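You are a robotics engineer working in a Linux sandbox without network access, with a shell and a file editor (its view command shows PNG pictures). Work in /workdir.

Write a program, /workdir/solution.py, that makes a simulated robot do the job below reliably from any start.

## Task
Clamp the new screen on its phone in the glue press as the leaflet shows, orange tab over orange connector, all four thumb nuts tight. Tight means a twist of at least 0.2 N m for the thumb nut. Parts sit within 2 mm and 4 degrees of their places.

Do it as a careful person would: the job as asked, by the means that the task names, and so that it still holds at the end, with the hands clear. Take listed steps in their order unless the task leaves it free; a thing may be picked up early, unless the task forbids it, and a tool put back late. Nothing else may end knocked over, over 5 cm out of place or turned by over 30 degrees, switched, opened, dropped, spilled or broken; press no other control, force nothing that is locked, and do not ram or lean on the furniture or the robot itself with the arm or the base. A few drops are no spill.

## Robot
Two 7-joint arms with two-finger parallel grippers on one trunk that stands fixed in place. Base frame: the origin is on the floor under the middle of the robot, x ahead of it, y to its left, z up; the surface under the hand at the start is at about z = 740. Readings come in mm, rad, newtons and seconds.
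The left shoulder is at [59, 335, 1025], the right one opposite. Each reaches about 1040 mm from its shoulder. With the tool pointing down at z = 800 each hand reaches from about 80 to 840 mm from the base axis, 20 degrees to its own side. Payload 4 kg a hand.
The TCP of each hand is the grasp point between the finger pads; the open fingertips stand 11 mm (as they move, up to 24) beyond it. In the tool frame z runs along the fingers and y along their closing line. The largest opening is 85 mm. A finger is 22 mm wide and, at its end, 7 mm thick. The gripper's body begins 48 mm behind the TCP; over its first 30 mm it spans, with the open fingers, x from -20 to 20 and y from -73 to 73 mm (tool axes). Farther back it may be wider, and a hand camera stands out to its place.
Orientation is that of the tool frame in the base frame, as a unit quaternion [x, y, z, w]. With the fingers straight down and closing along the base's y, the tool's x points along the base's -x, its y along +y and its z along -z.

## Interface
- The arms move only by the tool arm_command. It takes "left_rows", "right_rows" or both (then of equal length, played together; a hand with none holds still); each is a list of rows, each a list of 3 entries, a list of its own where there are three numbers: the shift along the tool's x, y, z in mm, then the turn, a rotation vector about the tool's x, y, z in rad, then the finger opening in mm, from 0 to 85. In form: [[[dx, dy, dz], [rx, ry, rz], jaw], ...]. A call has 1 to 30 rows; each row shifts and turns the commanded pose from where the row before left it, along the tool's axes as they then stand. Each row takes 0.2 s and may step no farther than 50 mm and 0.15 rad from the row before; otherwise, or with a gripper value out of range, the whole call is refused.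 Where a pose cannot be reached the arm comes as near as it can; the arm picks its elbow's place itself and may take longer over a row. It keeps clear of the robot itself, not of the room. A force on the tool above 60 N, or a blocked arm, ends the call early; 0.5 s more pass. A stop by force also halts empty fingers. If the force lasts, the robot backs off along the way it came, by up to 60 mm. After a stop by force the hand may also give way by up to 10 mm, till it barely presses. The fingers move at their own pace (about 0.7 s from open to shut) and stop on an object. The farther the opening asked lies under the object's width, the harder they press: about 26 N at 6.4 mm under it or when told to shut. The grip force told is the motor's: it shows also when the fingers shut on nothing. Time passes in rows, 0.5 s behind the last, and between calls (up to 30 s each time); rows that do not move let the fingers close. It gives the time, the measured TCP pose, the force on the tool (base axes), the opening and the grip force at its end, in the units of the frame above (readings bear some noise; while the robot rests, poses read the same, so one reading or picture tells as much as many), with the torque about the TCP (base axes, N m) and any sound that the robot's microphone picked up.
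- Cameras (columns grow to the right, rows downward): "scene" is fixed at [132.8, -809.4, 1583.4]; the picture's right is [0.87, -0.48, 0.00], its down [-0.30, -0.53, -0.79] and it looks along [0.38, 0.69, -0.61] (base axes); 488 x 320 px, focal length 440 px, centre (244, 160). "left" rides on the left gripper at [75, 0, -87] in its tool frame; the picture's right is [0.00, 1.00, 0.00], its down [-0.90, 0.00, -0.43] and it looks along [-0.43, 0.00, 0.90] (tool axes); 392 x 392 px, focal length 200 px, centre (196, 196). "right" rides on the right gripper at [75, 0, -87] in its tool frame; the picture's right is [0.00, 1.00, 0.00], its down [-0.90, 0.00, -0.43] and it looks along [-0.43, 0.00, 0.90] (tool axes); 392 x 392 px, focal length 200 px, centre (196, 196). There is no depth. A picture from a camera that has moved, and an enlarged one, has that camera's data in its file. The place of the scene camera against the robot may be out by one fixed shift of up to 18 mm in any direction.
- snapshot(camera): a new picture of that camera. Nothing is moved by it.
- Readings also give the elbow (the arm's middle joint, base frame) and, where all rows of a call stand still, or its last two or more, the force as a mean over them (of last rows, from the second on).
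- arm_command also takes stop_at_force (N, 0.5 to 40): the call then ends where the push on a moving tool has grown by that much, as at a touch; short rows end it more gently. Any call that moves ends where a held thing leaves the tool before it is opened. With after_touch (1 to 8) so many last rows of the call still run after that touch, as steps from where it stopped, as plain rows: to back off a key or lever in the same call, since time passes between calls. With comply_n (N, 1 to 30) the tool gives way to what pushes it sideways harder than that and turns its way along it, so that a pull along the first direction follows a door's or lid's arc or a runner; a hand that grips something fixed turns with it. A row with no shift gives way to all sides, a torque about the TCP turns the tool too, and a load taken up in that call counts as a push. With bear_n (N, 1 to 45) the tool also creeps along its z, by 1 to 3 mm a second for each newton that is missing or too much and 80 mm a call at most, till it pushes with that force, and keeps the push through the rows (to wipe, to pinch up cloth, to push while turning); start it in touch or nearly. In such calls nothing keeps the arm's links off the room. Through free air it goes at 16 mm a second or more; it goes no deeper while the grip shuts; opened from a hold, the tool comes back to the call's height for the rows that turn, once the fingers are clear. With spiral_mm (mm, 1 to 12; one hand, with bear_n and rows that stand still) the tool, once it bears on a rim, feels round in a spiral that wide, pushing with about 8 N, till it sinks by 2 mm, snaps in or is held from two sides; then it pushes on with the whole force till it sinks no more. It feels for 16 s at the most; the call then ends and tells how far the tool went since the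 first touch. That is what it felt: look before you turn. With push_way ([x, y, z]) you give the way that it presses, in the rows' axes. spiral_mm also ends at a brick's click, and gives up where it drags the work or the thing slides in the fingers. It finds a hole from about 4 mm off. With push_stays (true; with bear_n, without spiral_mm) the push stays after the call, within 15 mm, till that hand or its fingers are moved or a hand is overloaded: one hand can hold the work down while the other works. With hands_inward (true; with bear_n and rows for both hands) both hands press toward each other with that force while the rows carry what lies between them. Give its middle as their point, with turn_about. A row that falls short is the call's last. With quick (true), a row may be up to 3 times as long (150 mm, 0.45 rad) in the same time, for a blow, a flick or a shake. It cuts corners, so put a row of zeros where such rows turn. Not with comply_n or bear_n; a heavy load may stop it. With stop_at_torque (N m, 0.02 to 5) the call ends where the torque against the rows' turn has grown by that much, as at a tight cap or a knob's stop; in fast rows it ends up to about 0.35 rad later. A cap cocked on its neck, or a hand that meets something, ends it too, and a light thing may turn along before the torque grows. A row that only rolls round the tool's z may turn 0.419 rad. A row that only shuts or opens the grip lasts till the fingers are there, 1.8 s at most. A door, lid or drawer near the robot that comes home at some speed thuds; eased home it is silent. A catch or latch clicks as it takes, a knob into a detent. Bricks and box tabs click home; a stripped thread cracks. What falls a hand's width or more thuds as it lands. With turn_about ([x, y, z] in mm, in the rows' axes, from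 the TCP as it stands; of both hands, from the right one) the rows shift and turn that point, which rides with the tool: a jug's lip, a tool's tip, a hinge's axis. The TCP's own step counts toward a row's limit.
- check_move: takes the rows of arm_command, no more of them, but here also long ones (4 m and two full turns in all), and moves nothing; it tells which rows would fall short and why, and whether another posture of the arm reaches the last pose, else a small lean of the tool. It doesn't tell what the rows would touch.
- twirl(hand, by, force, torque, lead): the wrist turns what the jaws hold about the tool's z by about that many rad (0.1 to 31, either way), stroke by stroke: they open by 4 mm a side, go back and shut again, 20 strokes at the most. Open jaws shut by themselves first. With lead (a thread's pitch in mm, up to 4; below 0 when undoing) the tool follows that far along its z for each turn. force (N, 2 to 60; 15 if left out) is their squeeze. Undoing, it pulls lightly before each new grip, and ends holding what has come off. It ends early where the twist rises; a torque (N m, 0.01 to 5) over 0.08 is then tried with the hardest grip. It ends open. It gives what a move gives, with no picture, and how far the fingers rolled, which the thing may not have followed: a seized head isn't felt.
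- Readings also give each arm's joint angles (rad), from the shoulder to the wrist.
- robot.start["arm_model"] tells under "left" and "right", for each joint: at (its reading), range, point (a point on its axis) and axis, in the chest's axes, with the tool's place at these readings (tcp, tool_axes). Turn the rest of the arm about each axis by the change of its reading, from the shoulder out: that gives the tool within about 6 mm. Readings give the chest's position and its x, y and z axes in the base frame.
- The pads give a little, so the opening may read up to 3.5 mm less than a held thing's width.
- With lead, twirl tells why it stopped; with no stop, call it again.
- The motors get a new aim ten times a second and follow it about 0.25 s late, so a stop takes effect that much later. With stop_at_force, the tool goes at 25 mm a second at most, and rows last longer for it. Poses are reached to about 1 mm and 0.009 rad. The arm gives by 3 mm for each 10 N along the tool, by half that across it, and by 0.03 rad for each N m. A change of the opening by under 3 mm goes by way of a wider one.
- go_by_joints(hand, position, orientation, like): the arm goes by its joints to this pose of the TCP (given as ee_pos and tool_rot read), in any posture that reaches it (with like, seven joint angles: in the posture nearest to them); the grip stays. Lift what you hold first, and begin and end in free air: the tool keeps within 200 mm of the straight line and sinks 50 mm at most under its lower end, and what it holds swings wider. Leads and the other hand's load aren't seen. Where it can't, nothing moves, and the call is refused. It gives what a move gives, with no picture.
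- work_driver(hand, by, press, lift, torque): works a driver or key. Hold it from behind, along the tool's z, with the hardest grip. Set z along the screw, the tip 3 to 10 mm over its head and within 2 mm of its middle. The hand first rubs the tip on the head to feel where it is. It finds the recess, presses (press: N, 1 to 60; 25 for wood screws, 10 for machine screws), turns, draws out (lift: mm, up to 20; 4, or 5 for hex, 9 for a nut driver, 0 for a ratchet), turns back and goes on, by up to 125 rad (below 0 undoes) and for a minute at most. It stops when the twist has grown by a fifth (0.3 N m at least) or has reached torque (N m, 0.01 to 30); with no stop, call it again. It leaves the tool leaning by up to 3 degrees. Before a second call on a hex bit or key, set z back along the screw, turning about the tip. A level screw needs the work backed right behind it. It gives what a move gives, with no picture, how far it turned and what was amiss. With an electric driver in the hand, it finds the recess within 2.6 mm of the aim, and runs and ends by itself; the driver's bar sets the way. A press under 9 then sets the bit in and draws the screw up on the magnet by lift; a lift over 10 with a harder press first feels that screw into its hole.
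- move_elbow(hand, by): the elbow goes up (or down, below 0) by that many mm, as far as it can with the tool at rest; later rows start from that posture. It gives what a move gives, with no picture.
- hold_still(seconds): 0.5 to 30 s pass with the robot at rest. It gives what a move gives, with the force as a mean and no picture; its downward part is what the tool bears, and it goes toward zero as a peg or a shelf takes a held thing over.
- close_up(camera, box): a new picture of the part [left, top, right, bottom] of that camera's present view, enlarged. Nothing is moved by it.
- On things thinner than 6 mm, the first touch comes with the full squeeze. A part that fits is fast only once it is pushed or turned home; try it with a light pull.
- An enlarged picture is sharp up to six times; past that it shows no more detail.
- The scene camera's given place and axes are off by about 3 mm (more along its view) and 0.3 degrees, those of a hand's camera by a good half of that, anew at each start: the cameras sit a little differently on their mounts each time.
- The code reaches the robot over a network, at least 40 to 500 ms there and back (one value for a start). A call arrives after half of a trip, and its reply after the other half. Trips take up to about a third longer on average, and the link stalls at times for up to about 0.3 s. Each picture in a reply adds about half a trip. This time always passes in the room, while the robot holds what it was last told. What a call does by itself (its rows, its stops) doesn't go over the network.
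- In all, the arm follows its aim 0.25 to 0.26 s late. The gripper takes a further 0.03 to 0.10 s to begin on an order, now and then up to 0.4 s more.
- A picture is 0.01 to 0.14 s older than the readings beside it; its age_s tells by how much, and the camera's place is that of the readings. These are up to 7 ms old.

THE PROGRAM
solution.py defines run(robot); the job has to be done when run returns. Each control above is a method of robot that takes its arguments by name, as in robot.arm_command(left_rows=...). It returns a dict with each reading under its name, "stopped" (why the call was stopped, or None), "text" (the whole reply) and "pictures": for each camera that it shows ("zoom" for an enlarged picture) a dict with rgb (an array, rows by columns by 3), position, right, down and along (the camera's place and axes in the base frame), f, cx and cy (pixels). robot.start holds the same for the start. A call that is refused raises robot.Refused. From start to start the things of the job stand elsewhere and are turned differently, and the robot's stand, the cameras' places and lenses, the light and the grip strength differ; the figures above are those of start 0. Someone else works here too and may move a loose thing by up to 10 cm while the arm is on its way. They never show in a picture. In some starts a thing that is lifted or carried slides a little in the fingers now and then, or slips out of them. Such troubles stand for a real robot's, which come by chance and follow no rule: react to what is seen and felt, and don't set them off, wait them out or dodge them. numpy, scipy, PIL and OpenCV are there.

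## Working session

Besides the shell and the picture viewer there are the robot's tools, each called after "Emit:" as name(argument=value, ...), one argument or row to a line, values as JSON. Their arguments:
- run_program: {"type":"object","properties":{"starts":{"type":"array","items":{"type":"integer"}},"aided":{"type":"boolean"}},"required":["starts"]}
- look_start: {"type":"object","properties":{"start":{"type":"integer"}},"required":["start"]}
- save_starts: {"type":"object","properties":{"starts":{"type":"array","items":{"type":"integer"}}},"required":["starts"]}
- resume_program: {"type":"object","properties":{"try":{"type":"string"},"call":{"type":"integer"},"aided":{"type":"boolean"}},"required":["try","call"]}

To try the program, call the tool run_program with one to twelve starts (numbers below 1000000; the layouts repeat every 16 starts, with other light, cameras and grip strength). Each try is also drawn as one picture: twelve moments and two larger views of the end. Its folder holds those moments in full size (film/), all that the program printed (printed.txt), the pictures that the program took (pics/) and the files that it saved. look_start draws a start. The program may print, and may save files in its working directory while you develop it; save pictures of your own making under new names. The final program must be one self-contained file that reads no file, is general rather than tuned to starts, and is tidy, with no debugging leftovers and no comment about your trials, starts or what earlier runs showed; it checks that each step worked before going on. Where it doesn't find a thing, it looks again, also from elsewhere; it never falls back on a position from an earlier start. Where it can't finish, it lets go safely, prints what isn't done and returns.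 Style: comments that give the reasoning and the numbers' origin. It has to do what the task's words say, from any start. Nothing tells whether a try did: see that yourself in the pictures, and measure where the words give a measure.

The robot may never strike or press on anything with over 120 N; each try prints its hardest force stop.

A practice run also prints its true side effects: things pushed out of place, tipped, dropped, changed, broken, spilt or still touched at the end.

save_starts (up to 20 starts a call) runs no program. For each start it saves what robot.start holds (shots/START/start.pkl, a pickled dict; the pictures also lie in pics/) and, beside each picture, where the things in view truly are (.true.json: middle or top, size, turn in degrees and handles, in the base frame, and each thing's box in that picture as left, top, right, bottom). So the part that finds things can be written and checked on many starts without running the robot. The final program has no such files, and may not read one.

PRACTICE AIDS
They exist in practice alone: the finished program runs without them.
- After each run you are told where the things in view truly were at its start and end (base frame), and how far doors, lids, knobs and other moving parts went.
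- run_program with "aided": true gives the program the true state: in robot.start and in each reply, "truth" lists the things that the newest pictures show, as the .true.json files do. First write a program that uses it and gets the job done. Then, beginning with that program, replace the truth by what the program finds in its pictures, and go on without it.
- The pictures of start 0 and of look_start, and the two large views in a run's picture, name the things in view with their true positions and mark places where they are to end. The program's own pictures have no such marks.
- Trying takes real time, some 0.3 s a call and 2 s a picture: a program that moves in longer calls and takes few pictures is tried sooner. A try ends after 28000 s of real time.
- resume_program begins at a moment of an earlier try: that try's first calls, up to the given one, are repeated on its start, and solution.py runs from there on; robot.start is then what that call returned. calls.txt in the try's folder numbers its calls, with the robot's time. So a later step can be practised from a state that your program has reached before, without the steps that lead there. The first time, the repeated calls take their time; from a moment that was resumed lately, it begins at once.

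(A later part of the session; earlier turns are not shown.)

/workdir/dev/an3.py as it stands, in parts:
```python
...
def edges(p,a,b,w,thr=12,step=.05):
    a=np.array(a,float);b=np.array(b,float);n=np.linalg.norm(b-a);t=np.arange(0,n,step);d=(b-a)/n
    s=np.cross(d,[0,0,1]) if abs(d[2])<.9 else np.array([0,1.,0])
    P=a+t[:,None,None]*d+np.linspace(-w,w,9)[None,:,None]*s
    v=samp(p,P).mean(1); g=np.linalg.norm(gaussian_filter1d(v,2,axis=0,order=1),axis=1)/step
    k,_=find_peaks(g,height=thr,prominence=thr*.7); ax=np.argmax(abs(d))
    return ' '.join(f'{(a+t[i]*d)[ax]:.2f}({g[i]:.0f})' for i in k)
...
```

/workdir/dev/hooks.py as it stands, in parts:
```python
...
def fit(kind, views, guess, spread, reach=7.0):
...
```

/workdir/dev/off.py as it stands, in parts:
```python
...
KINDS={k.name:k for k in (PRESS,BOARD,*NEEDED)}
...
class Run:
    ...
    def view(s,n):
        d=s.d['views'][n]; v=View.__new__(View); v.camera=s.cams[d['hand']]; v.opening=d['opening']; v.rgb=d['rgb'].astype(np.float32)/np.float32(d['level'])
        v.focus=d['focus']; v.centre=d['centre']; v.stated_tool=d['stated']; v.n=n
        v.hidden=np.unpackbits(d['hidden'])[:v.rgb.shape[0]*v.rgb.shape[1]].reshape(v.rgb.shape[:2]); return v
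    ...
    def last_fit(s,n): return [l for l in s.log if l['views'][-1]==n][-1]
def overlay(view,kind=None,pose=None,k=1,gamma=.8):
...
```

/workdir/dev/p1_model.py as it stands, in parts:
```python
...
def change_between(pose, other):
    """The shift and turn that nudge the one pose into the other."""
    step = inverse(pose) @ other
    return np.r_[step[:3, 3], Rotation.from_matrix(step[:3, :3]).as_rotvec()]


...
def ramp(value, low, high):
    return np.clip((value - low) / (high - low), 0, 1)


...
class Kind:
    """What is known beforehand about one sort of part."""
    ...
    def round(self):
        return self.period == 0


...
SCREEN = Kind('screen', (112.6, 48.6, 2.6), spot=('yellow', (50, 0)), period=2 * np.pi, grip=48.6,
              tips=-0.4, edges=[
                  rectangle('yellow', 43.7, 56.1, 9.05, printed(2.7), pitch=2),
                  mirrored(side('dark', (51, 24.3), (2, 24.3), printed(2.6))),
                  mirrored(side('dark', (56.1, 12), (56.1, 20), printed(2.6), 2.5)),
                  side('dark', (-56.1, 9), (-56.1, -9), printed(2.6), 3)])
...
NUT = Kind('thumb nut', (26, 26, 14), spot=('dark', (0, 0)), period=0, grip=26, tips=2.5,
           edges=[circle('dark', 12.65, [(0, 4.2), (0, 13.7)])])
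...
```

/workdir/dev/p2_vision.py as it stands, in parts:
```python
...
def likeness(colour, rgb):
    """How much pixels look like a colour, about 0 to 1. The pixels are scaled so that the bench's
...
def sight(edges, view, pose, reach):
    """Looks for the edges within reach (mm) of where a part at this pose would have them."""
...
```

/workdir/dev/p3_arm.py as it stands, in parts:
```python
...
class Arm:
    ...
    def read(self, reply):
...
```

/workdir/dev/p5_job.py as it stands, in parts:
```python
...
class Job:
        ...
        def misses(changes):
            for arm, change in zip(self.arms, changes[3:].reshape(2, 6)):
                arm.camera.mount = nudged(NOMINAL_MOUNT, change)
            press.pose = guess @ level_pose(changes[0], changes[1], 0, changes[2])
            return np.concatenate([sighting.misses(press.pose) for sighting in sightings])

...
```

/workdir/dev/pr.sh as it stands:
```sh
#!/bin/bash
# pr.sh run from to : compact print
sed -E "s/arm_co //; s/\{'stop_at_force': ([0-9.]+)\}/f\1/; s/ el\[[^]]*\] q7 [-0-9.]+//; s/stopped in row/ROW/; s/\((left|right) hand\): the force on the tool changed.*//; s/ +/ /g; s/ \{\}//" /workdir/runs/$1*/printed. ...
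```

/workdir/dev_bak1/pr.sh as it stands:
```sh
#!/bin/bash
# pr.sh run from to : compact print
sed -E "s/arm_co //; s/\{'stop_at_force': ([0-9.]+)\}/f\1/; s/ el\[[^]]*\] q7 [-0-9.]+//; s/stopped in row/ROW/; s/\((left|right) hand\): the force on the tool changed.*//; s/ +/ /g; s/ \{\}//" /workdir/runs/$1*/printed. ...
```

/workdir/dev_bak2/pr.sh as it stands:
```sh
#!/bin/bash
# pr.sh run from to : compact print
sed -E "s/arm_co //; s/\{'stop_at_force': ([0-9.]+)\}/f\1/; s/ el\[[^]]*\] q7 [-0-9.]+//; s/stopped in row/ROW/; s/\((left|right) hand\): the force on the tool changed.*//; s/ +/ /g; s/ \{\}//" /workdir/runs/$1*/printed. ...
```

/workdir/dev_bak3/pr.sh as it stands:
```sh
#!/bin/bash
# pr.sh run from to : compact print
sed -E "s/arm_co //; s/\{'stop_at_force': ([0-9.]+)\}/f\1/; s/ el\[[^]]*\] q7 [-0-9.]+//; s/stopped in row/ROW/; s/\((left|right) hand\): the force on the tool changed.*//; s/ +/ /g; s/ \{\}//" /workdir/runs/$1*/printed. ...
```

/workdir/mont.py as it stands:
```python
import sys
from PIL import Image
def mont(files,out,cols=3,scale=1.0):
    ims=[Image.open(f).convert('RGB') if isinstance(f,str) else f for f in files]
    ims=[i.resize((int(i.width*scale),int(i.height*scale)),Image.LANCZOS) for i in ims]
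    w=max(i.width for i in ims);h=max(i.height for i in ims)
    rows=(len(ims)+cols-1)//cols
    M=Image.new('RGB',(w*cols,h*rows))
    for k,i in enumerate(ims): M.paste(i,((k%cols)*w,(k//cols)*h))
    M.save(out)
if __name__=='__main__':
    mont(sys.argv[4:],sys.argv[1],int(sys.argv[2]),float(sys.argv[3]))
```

```bash
cd /workdir; grep -n "== 1[1-9]" runs/016_start22/printed.txt | head -12; a=$(grep -n "== 11" runs/016_start22/printed.txt | head -1 | cut -d: -f1); b=$(grep -n "== 15" runs/016_start22/printed.txt | head -1 | cut -d: -f1); bash dev/pr.sh 016_start22 $a $b 150 | grep -v " f3 p\|plan thumb" | sed -E 's/ T\[[^]]*\]//; s/.push_way.: \[[^]]*\]//'
```

```text
422:== 11 set the nuts on the studs call 320 t 478 real 731 cpu 67
451:== 12 set the nuts on the studs call 341 t 517 real 779 cpu 71
485:== 13 set the nuts on the studs call 366 t 560 real 839 cpu 77
513:== 14 set the nuts on the studs call 388 t 603 real 898 cpu 81
544:== 15 run the nuts down call 412 t 648 real 955 cpu 85
589:== 16 run the nuts down call 456 t 765 real 1095 cpu 86
641:== 17 run the nuts down call 507 t 883 real 1228 cpu 87
693:== 18 run the nuts down call 558 t 991 real 1361 cpu 88
704:== 18 run the nuts down call 566 t 1009 real 1377 cpu 88
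712:== 18 run the nuts down call 571 t 1016 real 1383 cpu 89
721:== 18 run the nuts down call 577 t 1024 real 1390 cpu 89
729:== 18 run the nuts down call 582 t 1030 real 1397 cpu 89
== 11 set the nuts on the studs call 320 t 478 real 731 cpu 67
 #321 t482.4 r n1 p[581.2 5.6 869.9] w26.0 g0.0 F[0.3 0.1 0.9] 
 #322 t485.8 r n13 p[ 350.6 -482.4 1001.6] w26.0 g0.0 F[ 0.6 -0.3 0.5] 
 #323 t489.2 l n10 p[473.9 -25.8 866. ] w35.9 g0.0 F[ 0.3 -0.4 0.8] 
 fit thumb nut v[324] [475.09 -28.62 739.74] yaw -90.10 tilt [-0. -0.] share 0.94 moved [-0.32 0.02 -0. ]
 #325 t494.5 l n17 f6.0 p[476.5 -32.7 787.8] w35.9 g0.1 F[0.3 0.4 0.2] 
 fit thumb nut v[324, 326] [475.16 -28.55 739.74] yaw -90.10 tilt [-0. -0.] share 0.94 moved [-0.07 0.07 -0. ]
 fit thumb nut v[326] [475.22 -28.42 739.64] yaw -90.10 tilt [-0.01 0.01] share 0.94 moved [-0.13 0.06 -0.1 ]
 #327 t497.2 l n8 f4 p[475.7 -28.3 765.8] w35.9 g0.0 F[ 0.1 -0.2 -0.3] 
 #328 t498.7 l n1 p[475.4 -28.4 765.6] w25.6 g22.0 F[-0.4 0.3 0.3] 
 #329 t499.7 l n2 p[475.7 -27.3 849.9] w25.6 g22.3 F[ 0.7 0.5 -0.6] 
 #330 t501.5 l n6 p[670.9 94.6 847.9] w25.6 g22.2 F[-0.4 -1.2 0. ] 
 fit thumb nut v[331] [670.85 95.03 822.79] yaw -56.20 tilt [ 0.42 -0.05] share 1.00 moved [-0.54 0.39 0.45]
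 #332 t503.3 l n4 f6.0 p[672.4 92.7 831.1] w25.6 g22.6 F[-0.5 0.1 -0.3] 
 fit thumb nut v[333] [672.51 92.96 805.42] yaw -55.79 tilt [0.29 0.08] share 0.94 moved [0.01 0.02 0.06]
 #334 t504.5 l n1 f6.0 p[672.5 92.5 830.1] w25.6 g22.4 F[-0.2 0.8 0. ] 
 #338 t509.1 l n7 f3.0 p[671.9 92.7 825.8] w24.2 g14.1 F[-0.5 -0.3 0.6] ROW 7 
 #339 t514.0 l n20 {'bear_n': 4, } p
 #340 t515.8 l n6 f7 p[673.9 94.1 827.3] w24.2 g13.6 F[ 0.5 0.1 -0.1] 
 #341 t516.9 l n1 p[673.9 93.8 827.1] w36.0 g0.2 F[-0.4 1.2 -0.2] 
 -> thumb nut [-44. 46.5 49.1] [671.81 93.82 800.84] yaw -90.10 tilt [-0. -0.]
== 12 set the nuts on the studs call 341 t 517 real 779 cpu 71
 #342 t520.8 l n2 p[672.7 93.3 874.2] w36.0 g0.1 F[ 0.2 -0.1 -0.9] 
 #343 t522.8 l n6 p[502.7 259.5 948.1] w36.0 g0.1 F[0.7 0.3 0.8] 
 #344 t524.2 l n3 p[419.4 343.6 986.6] w36.0 g0.0 F[-0.8 0.3 0.4] 
 #345 t525.0 l n1 p[392. 371. 998.8] w36.0 g0.0 F[-0.3 -0.8 -0.3] 
 #346 t528.6 r n15 p[ 529.5 -246. 875.5] w36.1 g0.1 F[-0.1 0.5 -0.6] 
 fit thumb nut v[347] [ 526.77 -244.94 739.74] yaw -90.10 tilt [-0. 0.] share 0.83 moved [-0.02 -0.98 -0. ]
 fit thumb nut v[347] [ 526.87 -244.97 740. ] yaw -90.11 tilt [-0.75 1.21] share 0.88 moved [ 0.01 -0.88 0.26]
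 #348 t534.1 r n19 f6.0 p[ 525.7 -245.5 783.6] w36.1 g0.0 F[-0.2 -0.1 0.3] 
 fit thumb nut v[347, 349] [ 526.88 -244.95 739.74] yaw -90.10 tilt [-0. 0.] share 0.90 moved [0. 0.11 0. ]
 fit thumb nut v[347, 349] [ 527.12 -245.2 739.85] yaw -90.13 tilt [-1.52 2.22] share 0.90 moved [0.25 0.35 0.11]
 fit thumb nut v[349] [ 526.97 -244.91 739.81] yaw -90.10 tilt [-0. 0.02] share 0.96 moved [-0.04 0.09 0.07]
 #350 t536.7 r n6 f4 p[ 526.6 -245.7 766.8] w36.1 g0.1 F[-0.1 0. 0. ] 
 #353 t539.4 r n1 p[ 526.7 -245.6 766.4] w24.3 g17.7 F[-0.3 0.3 -0.2] 
 #354 t540.4 r n2 p[ 526.9 -243.7 853.5] w24.3 g18.3 F[ 0.6 -0.2 0.1] 
 #355 t543.5 r n7 p[670.2 6.1 852.2] w24.3 g17.1 F[-0.3 -0.6 -1. ] 
 fit thumb nut v[356] [671.17 7.36 826.18] yaw -110.96 tilt [0.09 0.38] share 0.97 moved [-1.19 -0.12 0.36]
 #357 t545.5 r n5 f6.0 p[671. 3.3 831.4] w24.3 g17.6 F[ 0.7 -0.2 0. ] 
 fit thumb nut v[358] [671.74 5.17 805.1 ] yaw -110.98 tilt [0.02 0.1 ] share 0.88 moved [-0.18 -0.02 0.23]
 #359 t547.4 r n1 f6.0 p[670.8 3.1 829.6] w24.3 g18.1 F[ 0.3 -0.2 -0.2] 
 #363 t552.0 r n6 f3.0 p[671.3 4.4 826.9] w23.9 g17.8 F[0.5 0.2 0.7] ROW 6 
 #364 t557.0 r n20 {'bear_n': 4, } 
 #365 t558.8 r n6 f7 p[671.6 8. 826.1] w23.9 g17.6 F[ 4.2 0.6 -2.2] 
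 #366 t560.2 r n1 p[671.6 8. 826. ] w36.4 g0.1 F[ 0.6 -0.7 -0.4] 
 -> thumb nut [44. 46.5 49.1] [671.66 5.82 800.84] yaw -90.10 tilt [-0. -0.]
== 13 set the nuts on the studs call 366 t 560 real 839 cpu 77
 #367 t563.9 r n2 p[671.6 8.7 876.5] w36.4 g0.1 F[-0.1 -1.2 1. ] 
 #368 t568.3 r n14 p[ 351. -482.1 1001.1] w36.4 g0.1 F[-0.3 0.2 -0.2] 
 #369 t571.9 l n12 p[752.2 55.3 873.9] w36.0 g0.0 F[-0.1 -0.5 -0.9] 
 fit thumb nut v[370] [753.67 55.91 739.74] yaw -90.10 tilt [-0. 0.] share 1.00 moved [-0.72 0.27 0. ]
 #371 t577.6 l n18 f6.0 p[752.9 55.3 782.4] w36.0 g0.0 F[ 0.6 0.3 -0.1] 
 fit thumb nut v[370, 372] [753.54 55.74 739.74] yaw -90.10 tilt [-0. 0.] share 0.98 moved [ 0.17 -0.14 -0. ]
 fit thumb nut v[372] [753.43 55.58 739.73] yaw -90.10 tilt [-0.01 -0.01] share 1.00 moved [ 0.16 -0.1 -0.01]
 #373 t579.9 l n6 f4 p[752.9 55. 765. ] w36.0 g0.0 F[ 1.1 -0.7 -0.4] 
 #375 t582.5 l n1 p[753.3 55.9 765.7] w26.0 g22.5 F[ 1. -0.3 0.1] 
 #376 t584.2 l n2 p[752. 56.4 855.2] w26.0 g22.0 F[ 0. -0.4 -0.6] 
 #377 t587.7 l n10 p[578.5 91.9 855.1] w26.0 g22.4 F[ 0. 0. -0.8] 
 fit thumb nut v[378] [578.79 92.09 829.44] yaw -14.40 tilt [0.18 0.18] share 1.00 moved [0.22 0.39 0.39]
 #379 t589.6 l n5 f6.0 p[578.7 92.6 830.1] w26.0 g21.8 F[-0.3 0.2 -0.7] 
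 fit thumb nut v[380] [579.42 93.26 804.74] yaw -14.39 tilt [0.31 0.23] share 0.97 moved [0.16 0.1 0.27]
 #381 t590.8 l n1 f6.0 p[577.5 93.4 828. ] w25.2 g22.2 F[-0.5 0.6 -1. ] 
 #385 t594.8 l n6 f3.0 p[578.5 93.4 826.8] w25.3 g20.6 F[0. 0.5 0.5] ROW 5 
 #386 t599.7 l n20 {'bear_n': 4, } p[
 #387 t601.5 l n6 f7 p[576.7 92. 825.8] w24.2 g19.3 F[-2.4 -3. -4.2] 
 #388 t603.0 l n1 p[576.7 92.1 825.8] w36.3 g0.1 F[0.2 0.3 0.7] 
 -> thumb nut [-44. -46.5 49.1] [578.81 93.98 800.84] yaw -90.10 tilt [-0. -0.]
== 14 set the nuts on the studs call 388 t 603 real 898 cpu 81
 #389 t605.0 l n2 p[578.8 92.9 878.1] w36.3 g0.1 F[-0.5 0. 0.1] 
 #390 t606.2 l n3 p[506.7 197.9 923.4] w36.3 g0.1 F[ 0. -0.1 -0.8] 
 #391 t607.7 move_e l n0 {'hand': 'left', 'by': 40.58026575450168} p[507.7 197.5 922.8] w36.3 g0.0 F[0.4 0.4 0.9] 
 #392 t609.1 l n4 p[414.8 336.9 983. ] w36.3 g0.1 F[ 0.6 -0.1 -0.4] 
 #393 t609.9 l n1 p[ 390.5 372.5 1000.1] w36.3 g0.0 F[-1.2 0.9 0.1] 
 #394 t616.3 r n24 p[752.6 -13.1 873.8] w36.4 g0.0 F[ 0. 0.7 -0.3] 
 fit thumb nut v[395] [752.64 -10.03 739.74] yaw -90.10 tilt [-0. -0.] share 0.90 moved [-0.75 -0.12 0. ]
 fit thumb nut v[395] [753.02 -10.25 739.71] yaw -90.11 tilt [-2.08 0.64] share 0.85 moved [-0.53 0.26 -0.03]
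 #396 t622.5 r n18 f6.0 p[750.5 -12.7 784.8] w36.4 g0.1 F[-0.3 -0.3 -0.2] 
 fit thumb nut v[395, 397] [752.68 -9.76 739.74] yaw -90.10 tilt [-0. -0.] share 0.90 moved [-0.27 0.04 -0. ]
 fit thumb nut v[395, 397] [752.78 -9.75 738.55] yaw -90.04 tilt [-2.29 -3.11] share 0.85 moved [-0.27 0.14 -1.19]
 fit thumb nut v[397] [752.79 -9.43 739.71] yaw -90.10 tilt [0.01 0.01] share 0.98 moved [-0.33 0.1 -0.03]
 #398 t625.2 r n6 f4 p[750.8 -11.2 766.8] w36.4 g0.1 F[-0.8 0.4 -0.2] 
 #400 t627.6 r n1 p[751.7 -11.4 766.8] w25.7 g22.4 F[-0.3 -0.2 0.3] 
 #401 t628.7 r n2 p[750.3 -10.7 856.1] w25.7 g21.9 F[ 0.1 -0.6 0.1] 
 #402 t631.4 r n4 p[579.1 2.6 855.5] w25.7 g22.1 F[ 0.4 0. -0.9] 
 fit thumb nut v[403] [579.37 4.15 828.38] yaw -77.06 tilt [-0.11 0.1 ] share 0.92 moved [ 0.17 -0.35 0.13]
 #404 t634.1 r n5 f6.0 p[579.9 4.3 833.4] w25.7 g23.1 F[ 0. 0. -0.7] 
 fit thumb nut v[405] [580.34 6.12 806.95] yaw -77.07 tilt [-0.02 0.26] share 0.92 moved [-0.17 0.09 0.28]
 #406 t635.2 r n1 f6.0 p[578.1 3.5 830.2] w25.7 g22.2 F[ 0.4 0.2 -1.1] 
 #409 t638.5 r n6 f3.0 p[577.5 3.9 827.3] w24.6 g20.8 F[-1.5 -1. 0.8] ROW 5 
 #410 t643.4 r n20 {'bear_n': 4, } p[5
 #411 t645.2 r n6 f7 p[577.8 7.3 826.5] w23.9 g19.7 F[-1.5 -0.7 -6.2] 
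 #412 t647.5 r n1 p[577.8 7.3 826.7] w36.3 g0.1 F[ 0.5 0.2 -0.8] 
 -> thumb nut [ 44. -46.5 49.1] [578.66 5.98 800.84] yaw -90.10 tilt [-0. -0.]
== 15 run the nuts down call 412 t 648 real 955 cpu 85
```

```bash
cd /workdir; grep -h "^    #339 \|^    #364 \|^    #386 \|^    #410 " runs/016_start22/printed.txt | sed -E 's/.push_way.: \[[^]]*\]//' | cut -c1-330; a=$(grep -n "== 18" runs/016_start22/printed.txt | head -1 | cut -d: -f1); bash dev/pr.sh 016_start22 $a $((a+9)) 150; echo; echo "holds_fast results in all runs:"; grep -h "'stop_at_force': 7" runs/016_start*/printed.txt runs/014*/printed.txt runs/013*/printed.txt | sed -E "s/arm_co //; s/\{'stop_at_force': ([0-9.]+)\}/f\1/; s/ el\[[^]]*\] q7 [-0-9.]+//; s/stopped in row/ROW/; s/\((left|right) hand\): the force on the tool changed.*//; s/ +/ /g; s/ \{\}//; s/ T\[[^]]*\]//" | cut -c1-110
```

```text
    #339 t514.0 arm_co l n20 {'bear_n': 4, } p[673.7  93.4 825.9] w24.2 g13.6 F[-0.7 -0.3  4.3] T[-0.03  0.02  0.02] el[ 423.  262. 1226.] q7 1.599  
    #364 t557.0 arm_co r n20 {'bear_n': 4, } p[671.6   8.  826.1] w23.9 g18.1 F[ 1.  -0.3  3.1] T[-0.01  0.08  0.03] el[ 391. -124. 1182.] q7 -1.74  
    #386 t599.7 arm_co l n20 {'bear_n': 4, } p[576.7  92.  825.8] w24.2 g18.4 F[-6.  -1.4  5.4] T[0.03 0.04 0.01] el[ 400.  322. 1271.] q7 1.478  
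    #410 t643.4 arm_co r n20 {'bear_n': 4, } p[577.8   7.2 826.5] w23.9 g19.6 F[-5.4 -1.6  4.2] T[-0.01  0.05  0.01] el[ 290.  -55. 1241.] q7 -1.651  
== 18 run the nuts down call 558 t 991 real 1361 cpu 88
 #559 t992.5 r n1 p[577.4 6. 875. ] w35.7 g0.1 F[-0.2 0.4 0.6] T[-0.04 0.03 -0.02] 
 #560 t996.4 r n13 p[ 351.2 -480.2 999.8] w35.7 g0.0 F[ 0.2 -0.4 0. ] T[-0.01 -0.01 0.02] 
 #561 t1002.8 l n28 p[670.2 94.2 875.1] w36.3 g0.2 F[-0.7 -1.1 0.7] T[-0.02 -0.06 0.02] 
 #562 t1005.6 l n11 f6.0 p[671.1 94.7 824.5] w36.3 g0.0 F[ 0.3 -0.4 0.1] T[-0.03 0.03 0.01] 
 #563 t1006.5 l n1 f3 p[670.8 94.2 825.2] w36.3 g0.0 F[-0.5 -0.1 0. ] T[0.04 0. 0.01] 
 #564 t1007.3 l n1 f3 p[671.7 93.4 825.1] w36.3 g0.0 F[-0.2 0.3 0.5] T[ 0.01 -0.01 0. ] 
 #565 t1008.3 l n1 p[671.7 93.4 824.9] w20.3 g0.0 F[ 0.7 -1.4 0.9] T[-0.02 -0.03 0.02] 
 TROUBLE the thumb nut is not in the fingers call 565
run the nuts down: the thumb nut is not in the fingers

holds_fast results in all runs:
 #251 t441.0 l n6 f7 p[722.6 145.3 825.9] w24.1 g24.2 F[ 4. 0. -0.9] 
 #273 t477.1 l n6 f7 p[723.2 57.7 827.1] w26.0 g26.5 F[ 1.8 0.9 -4. ] 
 #295 t514.1 l n6 f7 p[627.6 143. 826.6] w26.0 g21.4 F[ 0.5 -2.3 -3.7] 
 #315 t548.1 l n6 f7 p[628.2 56.1 826.4] w25.8 g21.3 F[ 1.8 -1.4 -4. ] 
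 #340 t515.8 l n6 f7 p[673.9 94.1 827.3] w24.2 g13.6 F[ 0.5 0.1 -0.1] 
 #365 t558.8 r n6 f7 p[671.6 8. 826.1] w23.9 g17.6 F[ 4.2 0.6 -2.2] 
 #387 t601.5 l n6 f7 p[576.7 92. 825.8] w24.2 g19.3 F[-2.4 -3. -4.2] 
 #411 t645.2 r n6 f7 p[577.8 7.3 826.5] w23.9 g19.7 F[-1.5 -0.7 -6.2] 
 #331 t516.4 l n6 f7 p[671.9 94.3 827.4] w25.9 g26.0 F[4.1 0.5 0.1] ROW 6 
 #362 t564.9 r n6 f7 p[672.2 4.9 826.8] w26.1 g26.4 F[ 6. -1.6 -3. ] 
 #391 t612.1 l n6 f7 p[577.9 93.8 827. ] w24.0 g22.2 F[-1.1 -0.1 -1.6] ROW 6 
 #413 t652.6 r n6 f7 p[577.9 6.1 824.4] w25.5 g26.3 F[-0.2 1.9 -0.8] ROW 6 
 #277 t478.1 l n6 f7 p[722.2 144.3 825.8] w24.1 g32.7 F[ 4.4 2.5 -2.3] 
 #298 t516.6 l n6 f7 p[722.1 56.4 826.5] w23.9 g32.3 F[3.3 1.4 0.3] 
 #377 t570.7 l n6 f7 p[670.7 192.7 827.5] w24.3 g20.5 F[ 0. 0.7 -0.5] 
 #384 t586.3 l n6 f7 p[673.1 196.1 824.2] w24.3 g21.0 F[ 0.5 2.4 -5.4] 
 #411 t632.6 l n6 f7 p[672.4 106.5 826.8] w24.2 g20.1 F[ 5.8 -0.7 -3.2] 
 #433 t672.3 l n6 f7 p[578.8 195.6 827.4] w24.0 g18.7 F[ 1.7 -1.1 -0.6] ROW 6 
 #451 t708.0 r n6 f7 p[578.1 105.7 826.2] w24.1 g20.2 F[-0.4 -1.3 -4.1] 
 #357 t578.7 l n6 f7 p[672.3 144.4 826.9] w25.6 g38.2 F[ 2.4 -0.8 -3.7] 
 #382 t624.4 r n6 f7 p[671.5 56.1 827.4] w25.9 g39.2 F[ 5.3 2.8 -0.3] ROW 6 
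 #400 t659.2 r n6 f7 p[578.4 143.4 826.5] w24.1 g23.6 F[-0.1 -2.7 -3.7] 
 #423 t710.3 l n6 f7 p[577.4 55.5 826.7] w23.8 g23.3 F[-2.4 -1.9 -3.8] 
 #361 t538.6 l n6 f7 p[721.8 143.6 826.7] w24.0 g22.0 F[ 2.1 0.2 -3.4] 
 #379 t571.0 l n6 f7 p[721.9 56. 826.2] w24.1 g25.4 F[ 3.1 -2.1 -1.4] 
 #398 t605.1 l n6 f7 p[629.9 146.9 827.1] w23.9 g22.7 F[-2.7 -0.6 -4.8] 
 #420 t641.9 r n6 f7 p[628.3 55. 824.8] w23.7 g22.0 F[-1.6 -2.2 -1.6] 
```

```bash
cd /workdir; bash dev/pr.sh 016_start31 404 418 150; cat > /tmp/a.py <<'E'
exec(open('/workdir/dev/off.py').read().split("if __name__")[0])
r=Run('016_start31')
ims=[]
for n in (303,305):
    l=r.last_fit(n); ims.append(overlay(r.view(n),KINDS[l['kind']],l['pose'],1))
r=Run('016_start29')
for n in (247,282):
    l=r.last_fit(n); ims.append(overlay(r.view(n),KINDS[l['kind']],l['pose'],1))
r=Run('016_start20')
for n in (395,440):
    l=r.last_fit(n); ims.append(overlay(r.view(n),KINDS[l['kind']],l['pose'],1))
mont(ims,'/workdir/pics/m1.png',3,1)
E
python3 /tmp/a.py
```

```text
== 13 set the nuts on the studs call 299 t 518 real 763 cpu 55
 plan thumb nut [ 682.78 -251.16] right cost 0.94 lean 5 hold [ 3.44 -3.44 27.18] rolls 3.80 3.85
 plan thumb nut [ 591.49 -242.2 ] right cost 2.63 lean 5 hold [ 4.7 -1.26 27.18] rolls 4.29 3.84
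 #300 t520.1 l n2 p[720.2 54.2 874.6] w36.1 g0.1 F[ 0. 0.3 -0.5] T[-0.05 -0.03 0.01] 
 #301 t524.4 l n11 p[ 393. 370.5 1003.8] w36.1 g0.0 F[-0.8 0.3 -0.1] T[0.02 0.02 0.03] 
 #302 t528.0 r n10 p[ 681.7 -256.1 874. ] w36.1 g0.1 F[-0.4 0.2 0.3] T[ 0. 0.01 -0.01] 
 fit thumb nut v[303] [ 683.68 -251.44 739.84] yaw -90.14 tilt [0. 0.] share 0.62 moved [ 0.28 0.91 -0. ]
 fit thumb nut v[303] [ 683.4 -251.66 738.91] yaw -90.14 tilt [0.45 0.19] share 0.98 moved [ 0.5 0.62 -0.93]
 plan thumb nut [ 683.4 -251.66] right cost 0.86 lean 5 hold [ 3.44 -3.44 27.18] rolls 3.80 3.85
 #304 t534.6 r n19 f6.0 p[ 680.4 -255. 783.2] w36.1 g0.1 F[ 1. -0.1 0.4] T[-0.01 0.01 0.01] 
 fit thumb nut v[303, 305] [ 683.84 -251.28 739.84] yaw -90.14 tilt [-0. -0.] share 0.58 moved [-0.38 0.44 -0. ]
 fit thumb nut v[303, 305] [ 681.58 -253.33 735.7 ] yaw -89.97 tilt [4.34 4.41] share 0.78 moved [ 1.67 -1.82 -3.21]
 fit thumb nut v[305] [ 683.95 -251.16 739.71] yaw -90.14 tilt [0.01 0.01] share 0.54 moved [-0.12 0.11 -0.13]
 TROUBLE the thumb nut has been moved call 305
set the nuts on the studs: the thumb nut has been moved
```

View /workdir/pics/m1.png

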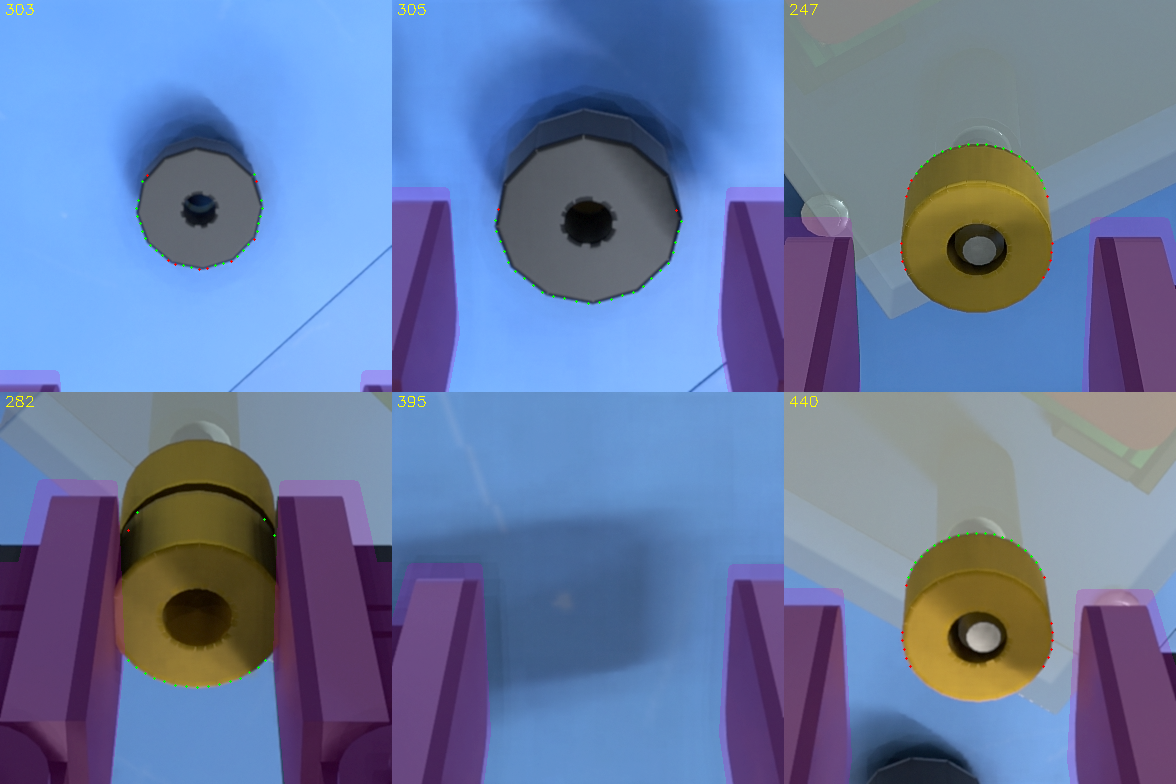

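```bash
cd /workdir; cat > /tmp/a.py <<'E'
exec(open('/workdir/dev/off.py').read().split("if __name__")[0])
r=Run('016_start31')
v=r.view(305); print(v.camera.level)
for row in range(96,150,3):
    c=v.rgb[row,188:196].mean(0); print(row, (c*v.camera.level).round(), c, 'b-r %.2f'%((c[2]-c[0])/(c.sum()+.05)), 'dark %.2f'%likeness('dark',c))
# distribution of shares for nuts / buffers in all runs
import glob,collections
d=collections.defaultdict(list)
for n in sorted(glob.glob('/workdir/runs/016*')):
    for l in pickle.load(open(n+'/log.pkl','rb'))['log']:
        d[(l['kind'],tuple(np.round(l['spread'],3))[:3],len(l['views']))].append(l['share'])
for k in sorted(d): 
    if len(d[k])>5: print(k[0],np.array(k[1]),k[2],len(d[k]),np.percentile(d[k],[0,5,25,50]))
E
python3 /tmp/a.py
```

```text
249.0
96 [18. 42. 92.] [0.07 0.17 0.37] b-r 0.44 dark 0.00
99 [12. 32. 72.] [0.05 0.13 0.29] b-r 0.47 dark 0.04
102 [11. 29. 67.] [0.04 0.12 0.27] b-r 0.47 dark 0.05
105 [10. 27. 63.] [0.04 0.11 0.25] b-r 0.47 dark 0.06
108 [21. 36. 68.] [0.09 0.15 0.27] b-r 0.34 dark 0.08
111 [24. 34. 56.] [0.09 0.14 0.23] b-r 0.26 dark 0.10
114 [21. 31. 49.] [0.08 0.12 0.2 ] b-r 0.25 dark 0.10
117 [22. 31. 50.] [0.09 0.12 0.2 ] b-r 0.24 dark 0.10
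120 [21. 31. 51.] [0.09 0.13 0.2 ] b-r 0.25 dark 0.10
123 [22. 32. 52.] [0.09 0.13 0.21] b-r 0.25 dark 0.10
126 [22. 32. 52.] [0.09 0.13 0.21] b-r 0.25 dark 0.10
129 [22. 32. 52.] [0.09 0.13 0.21] b-r 0.25 dark 0.10
132 [22. 32. 52.] [0.09 0.13 0.21] b-r 0.25 dark 0.10
135 [22. 26. 36.] [0.09 0.11 0.14] b-r 0.15 dark 0.71
138 [39. 43. 49.] [0.16 0.17 0.19] b-r 0.07 dark 1.00
141 [68. 73. 80.] [0.27 0.29 0.32] b-r 0.05 dark 1.00
144 [69. 74. 83.] [0.28 0.3  0.33] b-r 0.06 dark 1.00
147 [71. 76. 84.] [0.28 0.31 0.34] b-r 0.05 dark 1.00
mould [0.3 0.3 0.3] 1 16 [0.97 0.99 1.   1.  ]
mould [2.  2.  0.7] 1 14 [0.93 0.93 0.94 0.99]
mould [3.  0.7 1.5] 1 35 [0.93 0.95 1.   1.  ]
mould [8.   8.   0.02] 1 16 [0.39 0.43 0.89 0.96]
mould [8.   8.   0.02] 2 16 [0.48 0.5  0.88 0.93]
mould [8.   8.   0.02] 3 14 [0.71 0.75 0.79 0.88]
mould [8. 8. 5.] 2 8 [0.97 0.97 0.98 1.  ]
parts board [8.   8.   0.02] 6 73 [0.54 0.6  0.71 0.78]
phone [0.3 0.3 0.3] 1 16 [1. 1. 1. 1.]
phone [2.  2.  0.7] 1 12 [0.96 0.97 1.   1.  ]
phone [3.  0.7 1.5] 1 33 [0.81 0.9  0.96 0.97]
phone [8.   8.   0.02] 1 28 [0.64 1.   1.   1.  ]
phone [8.   8.   0.02] 2 16 [0.54 0.88 1.   1.  ]
phone [8.   8.   0.02] 3 18 [0.72 0.74 0.77 0.8 ]
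press [3. 3. 3.] 1 72 [0.28 0.55 0.63 0.67]
press [8.   8.   0.02] 6 12 [0.44 0.45 0.48 0.53]
press plate [0.3 0.3 0.3] 1 10 [0.9  0.92 0.98 0.99]
press plate [2.  2.  0.7] 1 9 [0.9  0.91 0.93 0.95]
press plate [2.  2.  1.5] 1 21 [0.91 0.91 0.96 0.99]
press plate [8.   8.   0.02] 1 10 [0.91 0.93 0.97 0.99]
press plate [8.   8.   0.02] 2 10 [0.74 0.81 0.91 0.98]
press plate [8.   8.   0.02] 3 37 [0.81 0.85 0.94 0.98]
pressure pad [0.3 0.3 0.3] 1 9 [1. 1. 1. 1.]
pressure pad [2.  2.  0.7] 1 9 [0.99 0.99 0.99 1.  ]
pressure pad [3.  0.7 1.5] 1 18 [0.97 0.99 1.   1.  ]
pressure pad [8.   8.   0.02] 1 9 [1. 1. 1. 1.]
pressure pad [8.   8.   0.02] 2 9 [0.93 0.95 0.99 1.  ]
pressure pad [8.   8.   0.02] 3 33 [0.69 0.69 0.85 0.98]
rubber buffer [0.3 0.3 0.3] 1 42 [0.   0.88 0.98 1.  ]
rubber buffer [2.  2.  0.7] 1 37 [0.5  0.52 1.   1.  ]
rubber buffer [2.  2.  1.5] 1 111 [0.52 0.65 0.92 0.97]
rubber buffer [8.   8.   0.02] 1 43 [0.   0.78 0.98 1.  ]
rubber buffer [8.   8.   0.02] 2 42 [0.34 0.7  0.97 0.99]
rubber buffer [8.   8.   0.02] 3 187 [0.   0.   0.71 0.89]
rubber buffer [8. 8. 5.] 2 6 [0.5  0.55 0.73 0.85]
rubber buffer [8. 8. 5.] 3 30 [0.48 0.5  0.59 0.92]
screen [0.3 0.3 0.3] 1 25 [0.67 0.7  0.72 0.82]
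screen [2.  2.  0.1] 1 11 [0.43 0.47 0.58 0.65]
screen [3.  0.7 1.5] 1 24 [0.9  0.9  0.93 0.97]
screen [8.   8.   0.02] 1 26 [0.47 0.57 0.62 0.75]
screen [8.   8.   0.02] 2 25 [0.64 0.65 0.71 0.75]
screen [8.   8.   0.02] 3 34 [0.   0.54 0.64 0.71]
screen [8. 8. 5.] 1 9 [0.74 0.77 0.81 0.9 ]
screen [8. 8. 5.] 2 10 [0.63 0.67 0.76 0.79]
thumb nut [0.3 0.3 0.3] 1 20 [0.48 0.54 0.54 0.76]
thumb nut [0.3 0.3 4. ] 1 11 [0.83 0.84 0.92 1.  ]
thumb nut [2.  2.  1.5] 1 28 [0.71 0.77 0.87 0.92]
thumb nut [8.   8.   0.02] 1 20 [0.58 0.58 0.62 0.69]
thumb nut [8.   8.   0.02] 2 20 [0.56 0.57 0.59 0.7 ]
thumb nut [8.   8.   0.02] 3 285 [0.38 0.65 0.91 1.  ]
thumb nut [8. 8. 5.] 1 16 [0.65 0.71 0.87 0.96]
thumb nut [8. 8. 5.] 2 16 [0.59 0.62 0.74 0.79]
thumb nut [8. 8. 5.] 3 10 [0.4  0.41 0.55 0.6 ]
```

```bash
cd /workdir; cat > /tmp/a.py <<'E'
exec(open('/workdir/dev/off.py').read().split("if __name__")[0])
import glob,copy
TAB=Kind('tab',SCREEN.size,[SCREEN.edges[0]],SCREEN.spot,2*np.pi)
for n in sorted(glob.glob('/workdir/runs/016*')):
    r=Run(n.split('/')[-1])
    for l in r.log:
        if l['kind']=='screen' and l['spread'][2]==0.1:
            v=r.view(l['views'][0]); g=l['guess']
            p,s=fit(TAB,[v],g,(2,2,0.1,1e-3,1e-3,0.003),3)
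            out=[]
            for e in SCREEN.edges[1:]:
                si=sight(e,v,p,1.5); m=-si.misses(p); P=si.points
                if e is SCREEN.edges[1]: sets=[P[:,1]>0,P[:,1]<0]
                elif e is SCREEN.edges[2]: sets=[P[:,0]>0,P[:,0]<0]
                else: sets=[P[:,0]<0]
                out+=[(round(float(np.median(m[q])),2) if q.any() else None,int(q.sum())) for q in sets]
            print(n[-2:],'share %.2f'%l['share'],'full',change_between(g,l['pose'])[[0,1,5]]*[1,1,57],'tab %.2f'%s,change_between(g,p)[:2],out)
E
python3 /tmp/a.py
```

```text
18 share 0.60 full [ 0.35 -0.16  0.32] tab 1.00 [0.68 0.18] [(0.99, 18), (0.4, 18), (0.24, 8), (1.16, 8), (1.07, 7)]
20 share 0.65 full [ 0.23 -0.5   0.21] tab 0.81 [ 0.38 -0.26] [(0.98, 20), (0.49, 20), (-0.11, 8), (0.81, 8), (0.1, 7)]
21 share 0.56 full [-0.29 -0.64  0.2 ] tab 1.00 [-0.08 -0.45] [(1.51, 5), (0.26, 19), (-0.36, 1), (0.53, 8), (0.54, 7)]
22 share 0.75 full [-0.08 -0.64  0.62] tab 1.00 [-0.12 -0.09] [(0.98, 20), (0.69, 20), (0.51, 8), (0.24, 8), (0.52, 7)]
23 share 0.51 full [ 0.39 -0.21 -0.59] tab 0.81 [ 0.42 -0.77] [(0.73, 16), (0.6, 15), (0.47, 8), (0.67, 8), (0.71, 7)]
24 share 0.65 full [-0.29 -0.45  0.99] tab 1.00 [-0.24  0.45] [(1.42, 19), (1.17, 16), (0.93, 4), (-0.03, 8), (-0.14, 7)]
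25 share 0.43 full [ 0.51 -0.35 -0.13] tab 1.00 [ 0.5  -0.49] [(0.79, 18), (0.67, 19), (0.5, 8), (0.85, 8), (0.88, 7)]
26 share 0.78 full [-0.36 -0.55  0.27] tab 1.00 [-0.23 -0.31] [(-0.07, 14), (0.31, 20), (-0.31, 4), (0.54, 8), (0.68, 7)]
29 share 0.72 full [-0.3  -1.17  0.62] tab 1.00 [-0.27 -0.62] [(0.89, 20), (0.99, 20), (0.74, 8), (-0.4, 8), (-0.44, 7)]
30 share 0.87 full [ 0.29 -0.55 -0.08] tab 1.00 [ 0.37 -0.66] [(0.37, 20), (0.85, 18), (-0.14, 8), (-0.09, 8), (-0.0, 7)]
31 share 0.71 full [-0.    1.11 -0.51] tab 0.96 [0.11 0.6 ] [(0.51, 20), (0.94, 20), (0.82, 6), (-0.08, 8), (0.1, 7)]
```

```bash
cd /workdir; cat > /tmp/a.py <<'E'
exec(open('/workdir/dev/off.py').read().split("if __name__")[0])
import glob,collections
_lk=likeness
P=[0,0]
def likeness(colour,rgb):
    if colour!='glossy': return _lk(colour,rgb)
    red, green, blue = np.moveaxis(rgb / (rgb.sum(-1, keepdims=True) + 0.05), -1, 0)
    bluish=ramp(blue-red,*P)
    return (1 - 0.9 * bluish) * ramp(np.ptp(rgb, axis=-1), 0.3, 0.15)* ramp(rgb.max(-1), 0.7, 0.35)
NUT.edges[0].colour='glossy'
runs=[Run(n.split('/')[-1]) for n in sorted(glob.glob('/workdir/runs/016*'))+sorted(glob.glob('/workdir/runs/014*'))]
for par in ((.10,.24),(.15,.33),(.2,.38),(.25,.45)):
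    P[:]=par; d=collections.defaultdict(list); mv=collections.defaultdict(list)
    for r in runs:
        seen=set(); n3=0
        for l in r.log:
            if l['kind']!='thumb nut': continue
            key=(tuple(float(x) for x in np.round(l['spread'],3))[:3],len(l['views']))
            if key[0][2]==5: continue
            if key[1]==3:
                n3+=1
                if n3>4: continue
            p,s=fit(NUT,[r.view(n) for n in l['views']],l['guess'],l['spread'],l['reach'])
            d[key].append(s); mv[key].append(np.linalg.norm(p[:3,3]-l['pose'][:3,3]))
    print(par)
    for k in sorted(d): print('  ',k,len(d[k]),np.percentile(d[k],[0,5,25,50]),np.percentile(mv[k],[50,90,100]))
E
time python3 /tmp/a.py
```

```text
(0.1, 0.24)
   ((0.3, 0.3, 0.3), 1) 29 [0.52 0.54 0.62 0.81] [0.02 0.06 0.1 ]
   ((0.3, 0.3, 4.0), 1) 11 [0.83 0.84 0.92 1.  ] [0.   0.03 0.04]
   ((2.0, 2.0, 0.7), 1) 1 [0.96 0.96 0.96 0.96] [0.05 0.05 0.05]
   ((2.0, 2.0, 1.5), 1) 47 [0.71 0.8  0.89 0.92] [0.03 0.08 0.09]
   ((8.0, 8.0, 0.02), 1) 29 [0.56 0.58 0.62 0.73] [0.03 0.08 0.15]
   ((8.0, 8.0, 0.02), 2) 29 [0.56 0.57 0.59 0.75] [0.03 0.08 0.12]
   ((8.0, 8.0, 0.02), 3) 64 [0.62 0.71 0.92 1.  ] [0.15 0.25 0.31]
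(0.15, 0.33)
   ((0.3, 0.3, 0.3), 1) 29 [0.9  0.92 0.96 0.98] [0.05 0.09 0.15]
   ((0.3, 0.3, 4.0), 1) 11 [0.85 0.85 0.92 1.  ] [0.01 0.04 0.04]
   ((2.0, 2.0, 0.7), 1) 1 [1. 1. 1. 1.] [0.06 0.06 0.06]
   ((2.0, 2.0, 1.5), 1) 47 [0.75 0.84 0.92 0.97] [0.05 0.13 0.29]
   ((8.0, 8.0, 0.02), 1) 29 [0.79 0.85 0.88 0.96] [0.05 0.11 0.18]
   ((8.0, 8.0, 0.02), 2) 29 [0.86 0.88 0.91 0.96] [0.05 0.14 0.21]
   ((8.0, 8.0, 0.02), 3) 64 [0.62 0.88 1.   1.  ] [0.16 0.25 0.31]
(0.2, 0.38)
   ((0.3, 0.3, 0.3), 1) 29 [0.92 0.92 0.96 0.98] [0.06 0.1  0.18]
   ((0.3, 0.3, 4.0), 1) 11 [0.85 0.85 0.92 1.  ] [0.01 0.04 0.04]
   ((2.0, 2.0, 0.7), 1) 1 [1. 1. 1. 1.] [0.06 0.06 0.06]
   ((2.0, 2.0, 1.5), 1) 47 [0.75 0.85 0.93 0.97] [0.05 0.13 0.22]
   ((8.0, 8.0, 0.02), 1) 29 [0.88 0.92 0.94 0.96] [0.05 0.11 0.18]
   ((8.0, 8.0, 0.02), 2) 29 [0.89 0.91 0.94 0.97] [0.05 0.15 0.21]
   ((8.0, 8.0, 0.02), 3) 64 [0.62 0.89 1.   1.  ] [0.16 0.25 0.31]
(0.25, 0.45)
   ((0.3, 0.3, 0.3), 1) 29 [0.92 0.92 0.98 0.98] [0.06 0.13 0.17]
   ((0.3, 0.3, 4.0), 1) 11 [0.85 0.85 0.92 1.  ] [0.01 0.04 0.04]
   ((2.0, 2.0, 0.7), 1) 1 [1. 1. 1. 1.] [0.18 0.18 0.18]
   ((2.0, 2.0, 1.5), 1) 47 [0.75 0.85 0.94 0.97] [0.05 0.15 0.46]
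   ((8.0, 8.0, 0.02), 1) 29 [0.79 0.87 0.96 0.96] [0.07 0.12 0.15]
   ((8.0, 8.0, 0.02), 2) 29 [0.81 0.9  0.95 0.96] [0.06 0.16 0.25]
   ((8.0, 8.0, 0.02), 3) 64 [0.62 0.89 1.   1.  ] [0.16 0.25 0.31]
real	2m14.649s
user	2m7.728s
sys	0m2.363s
```

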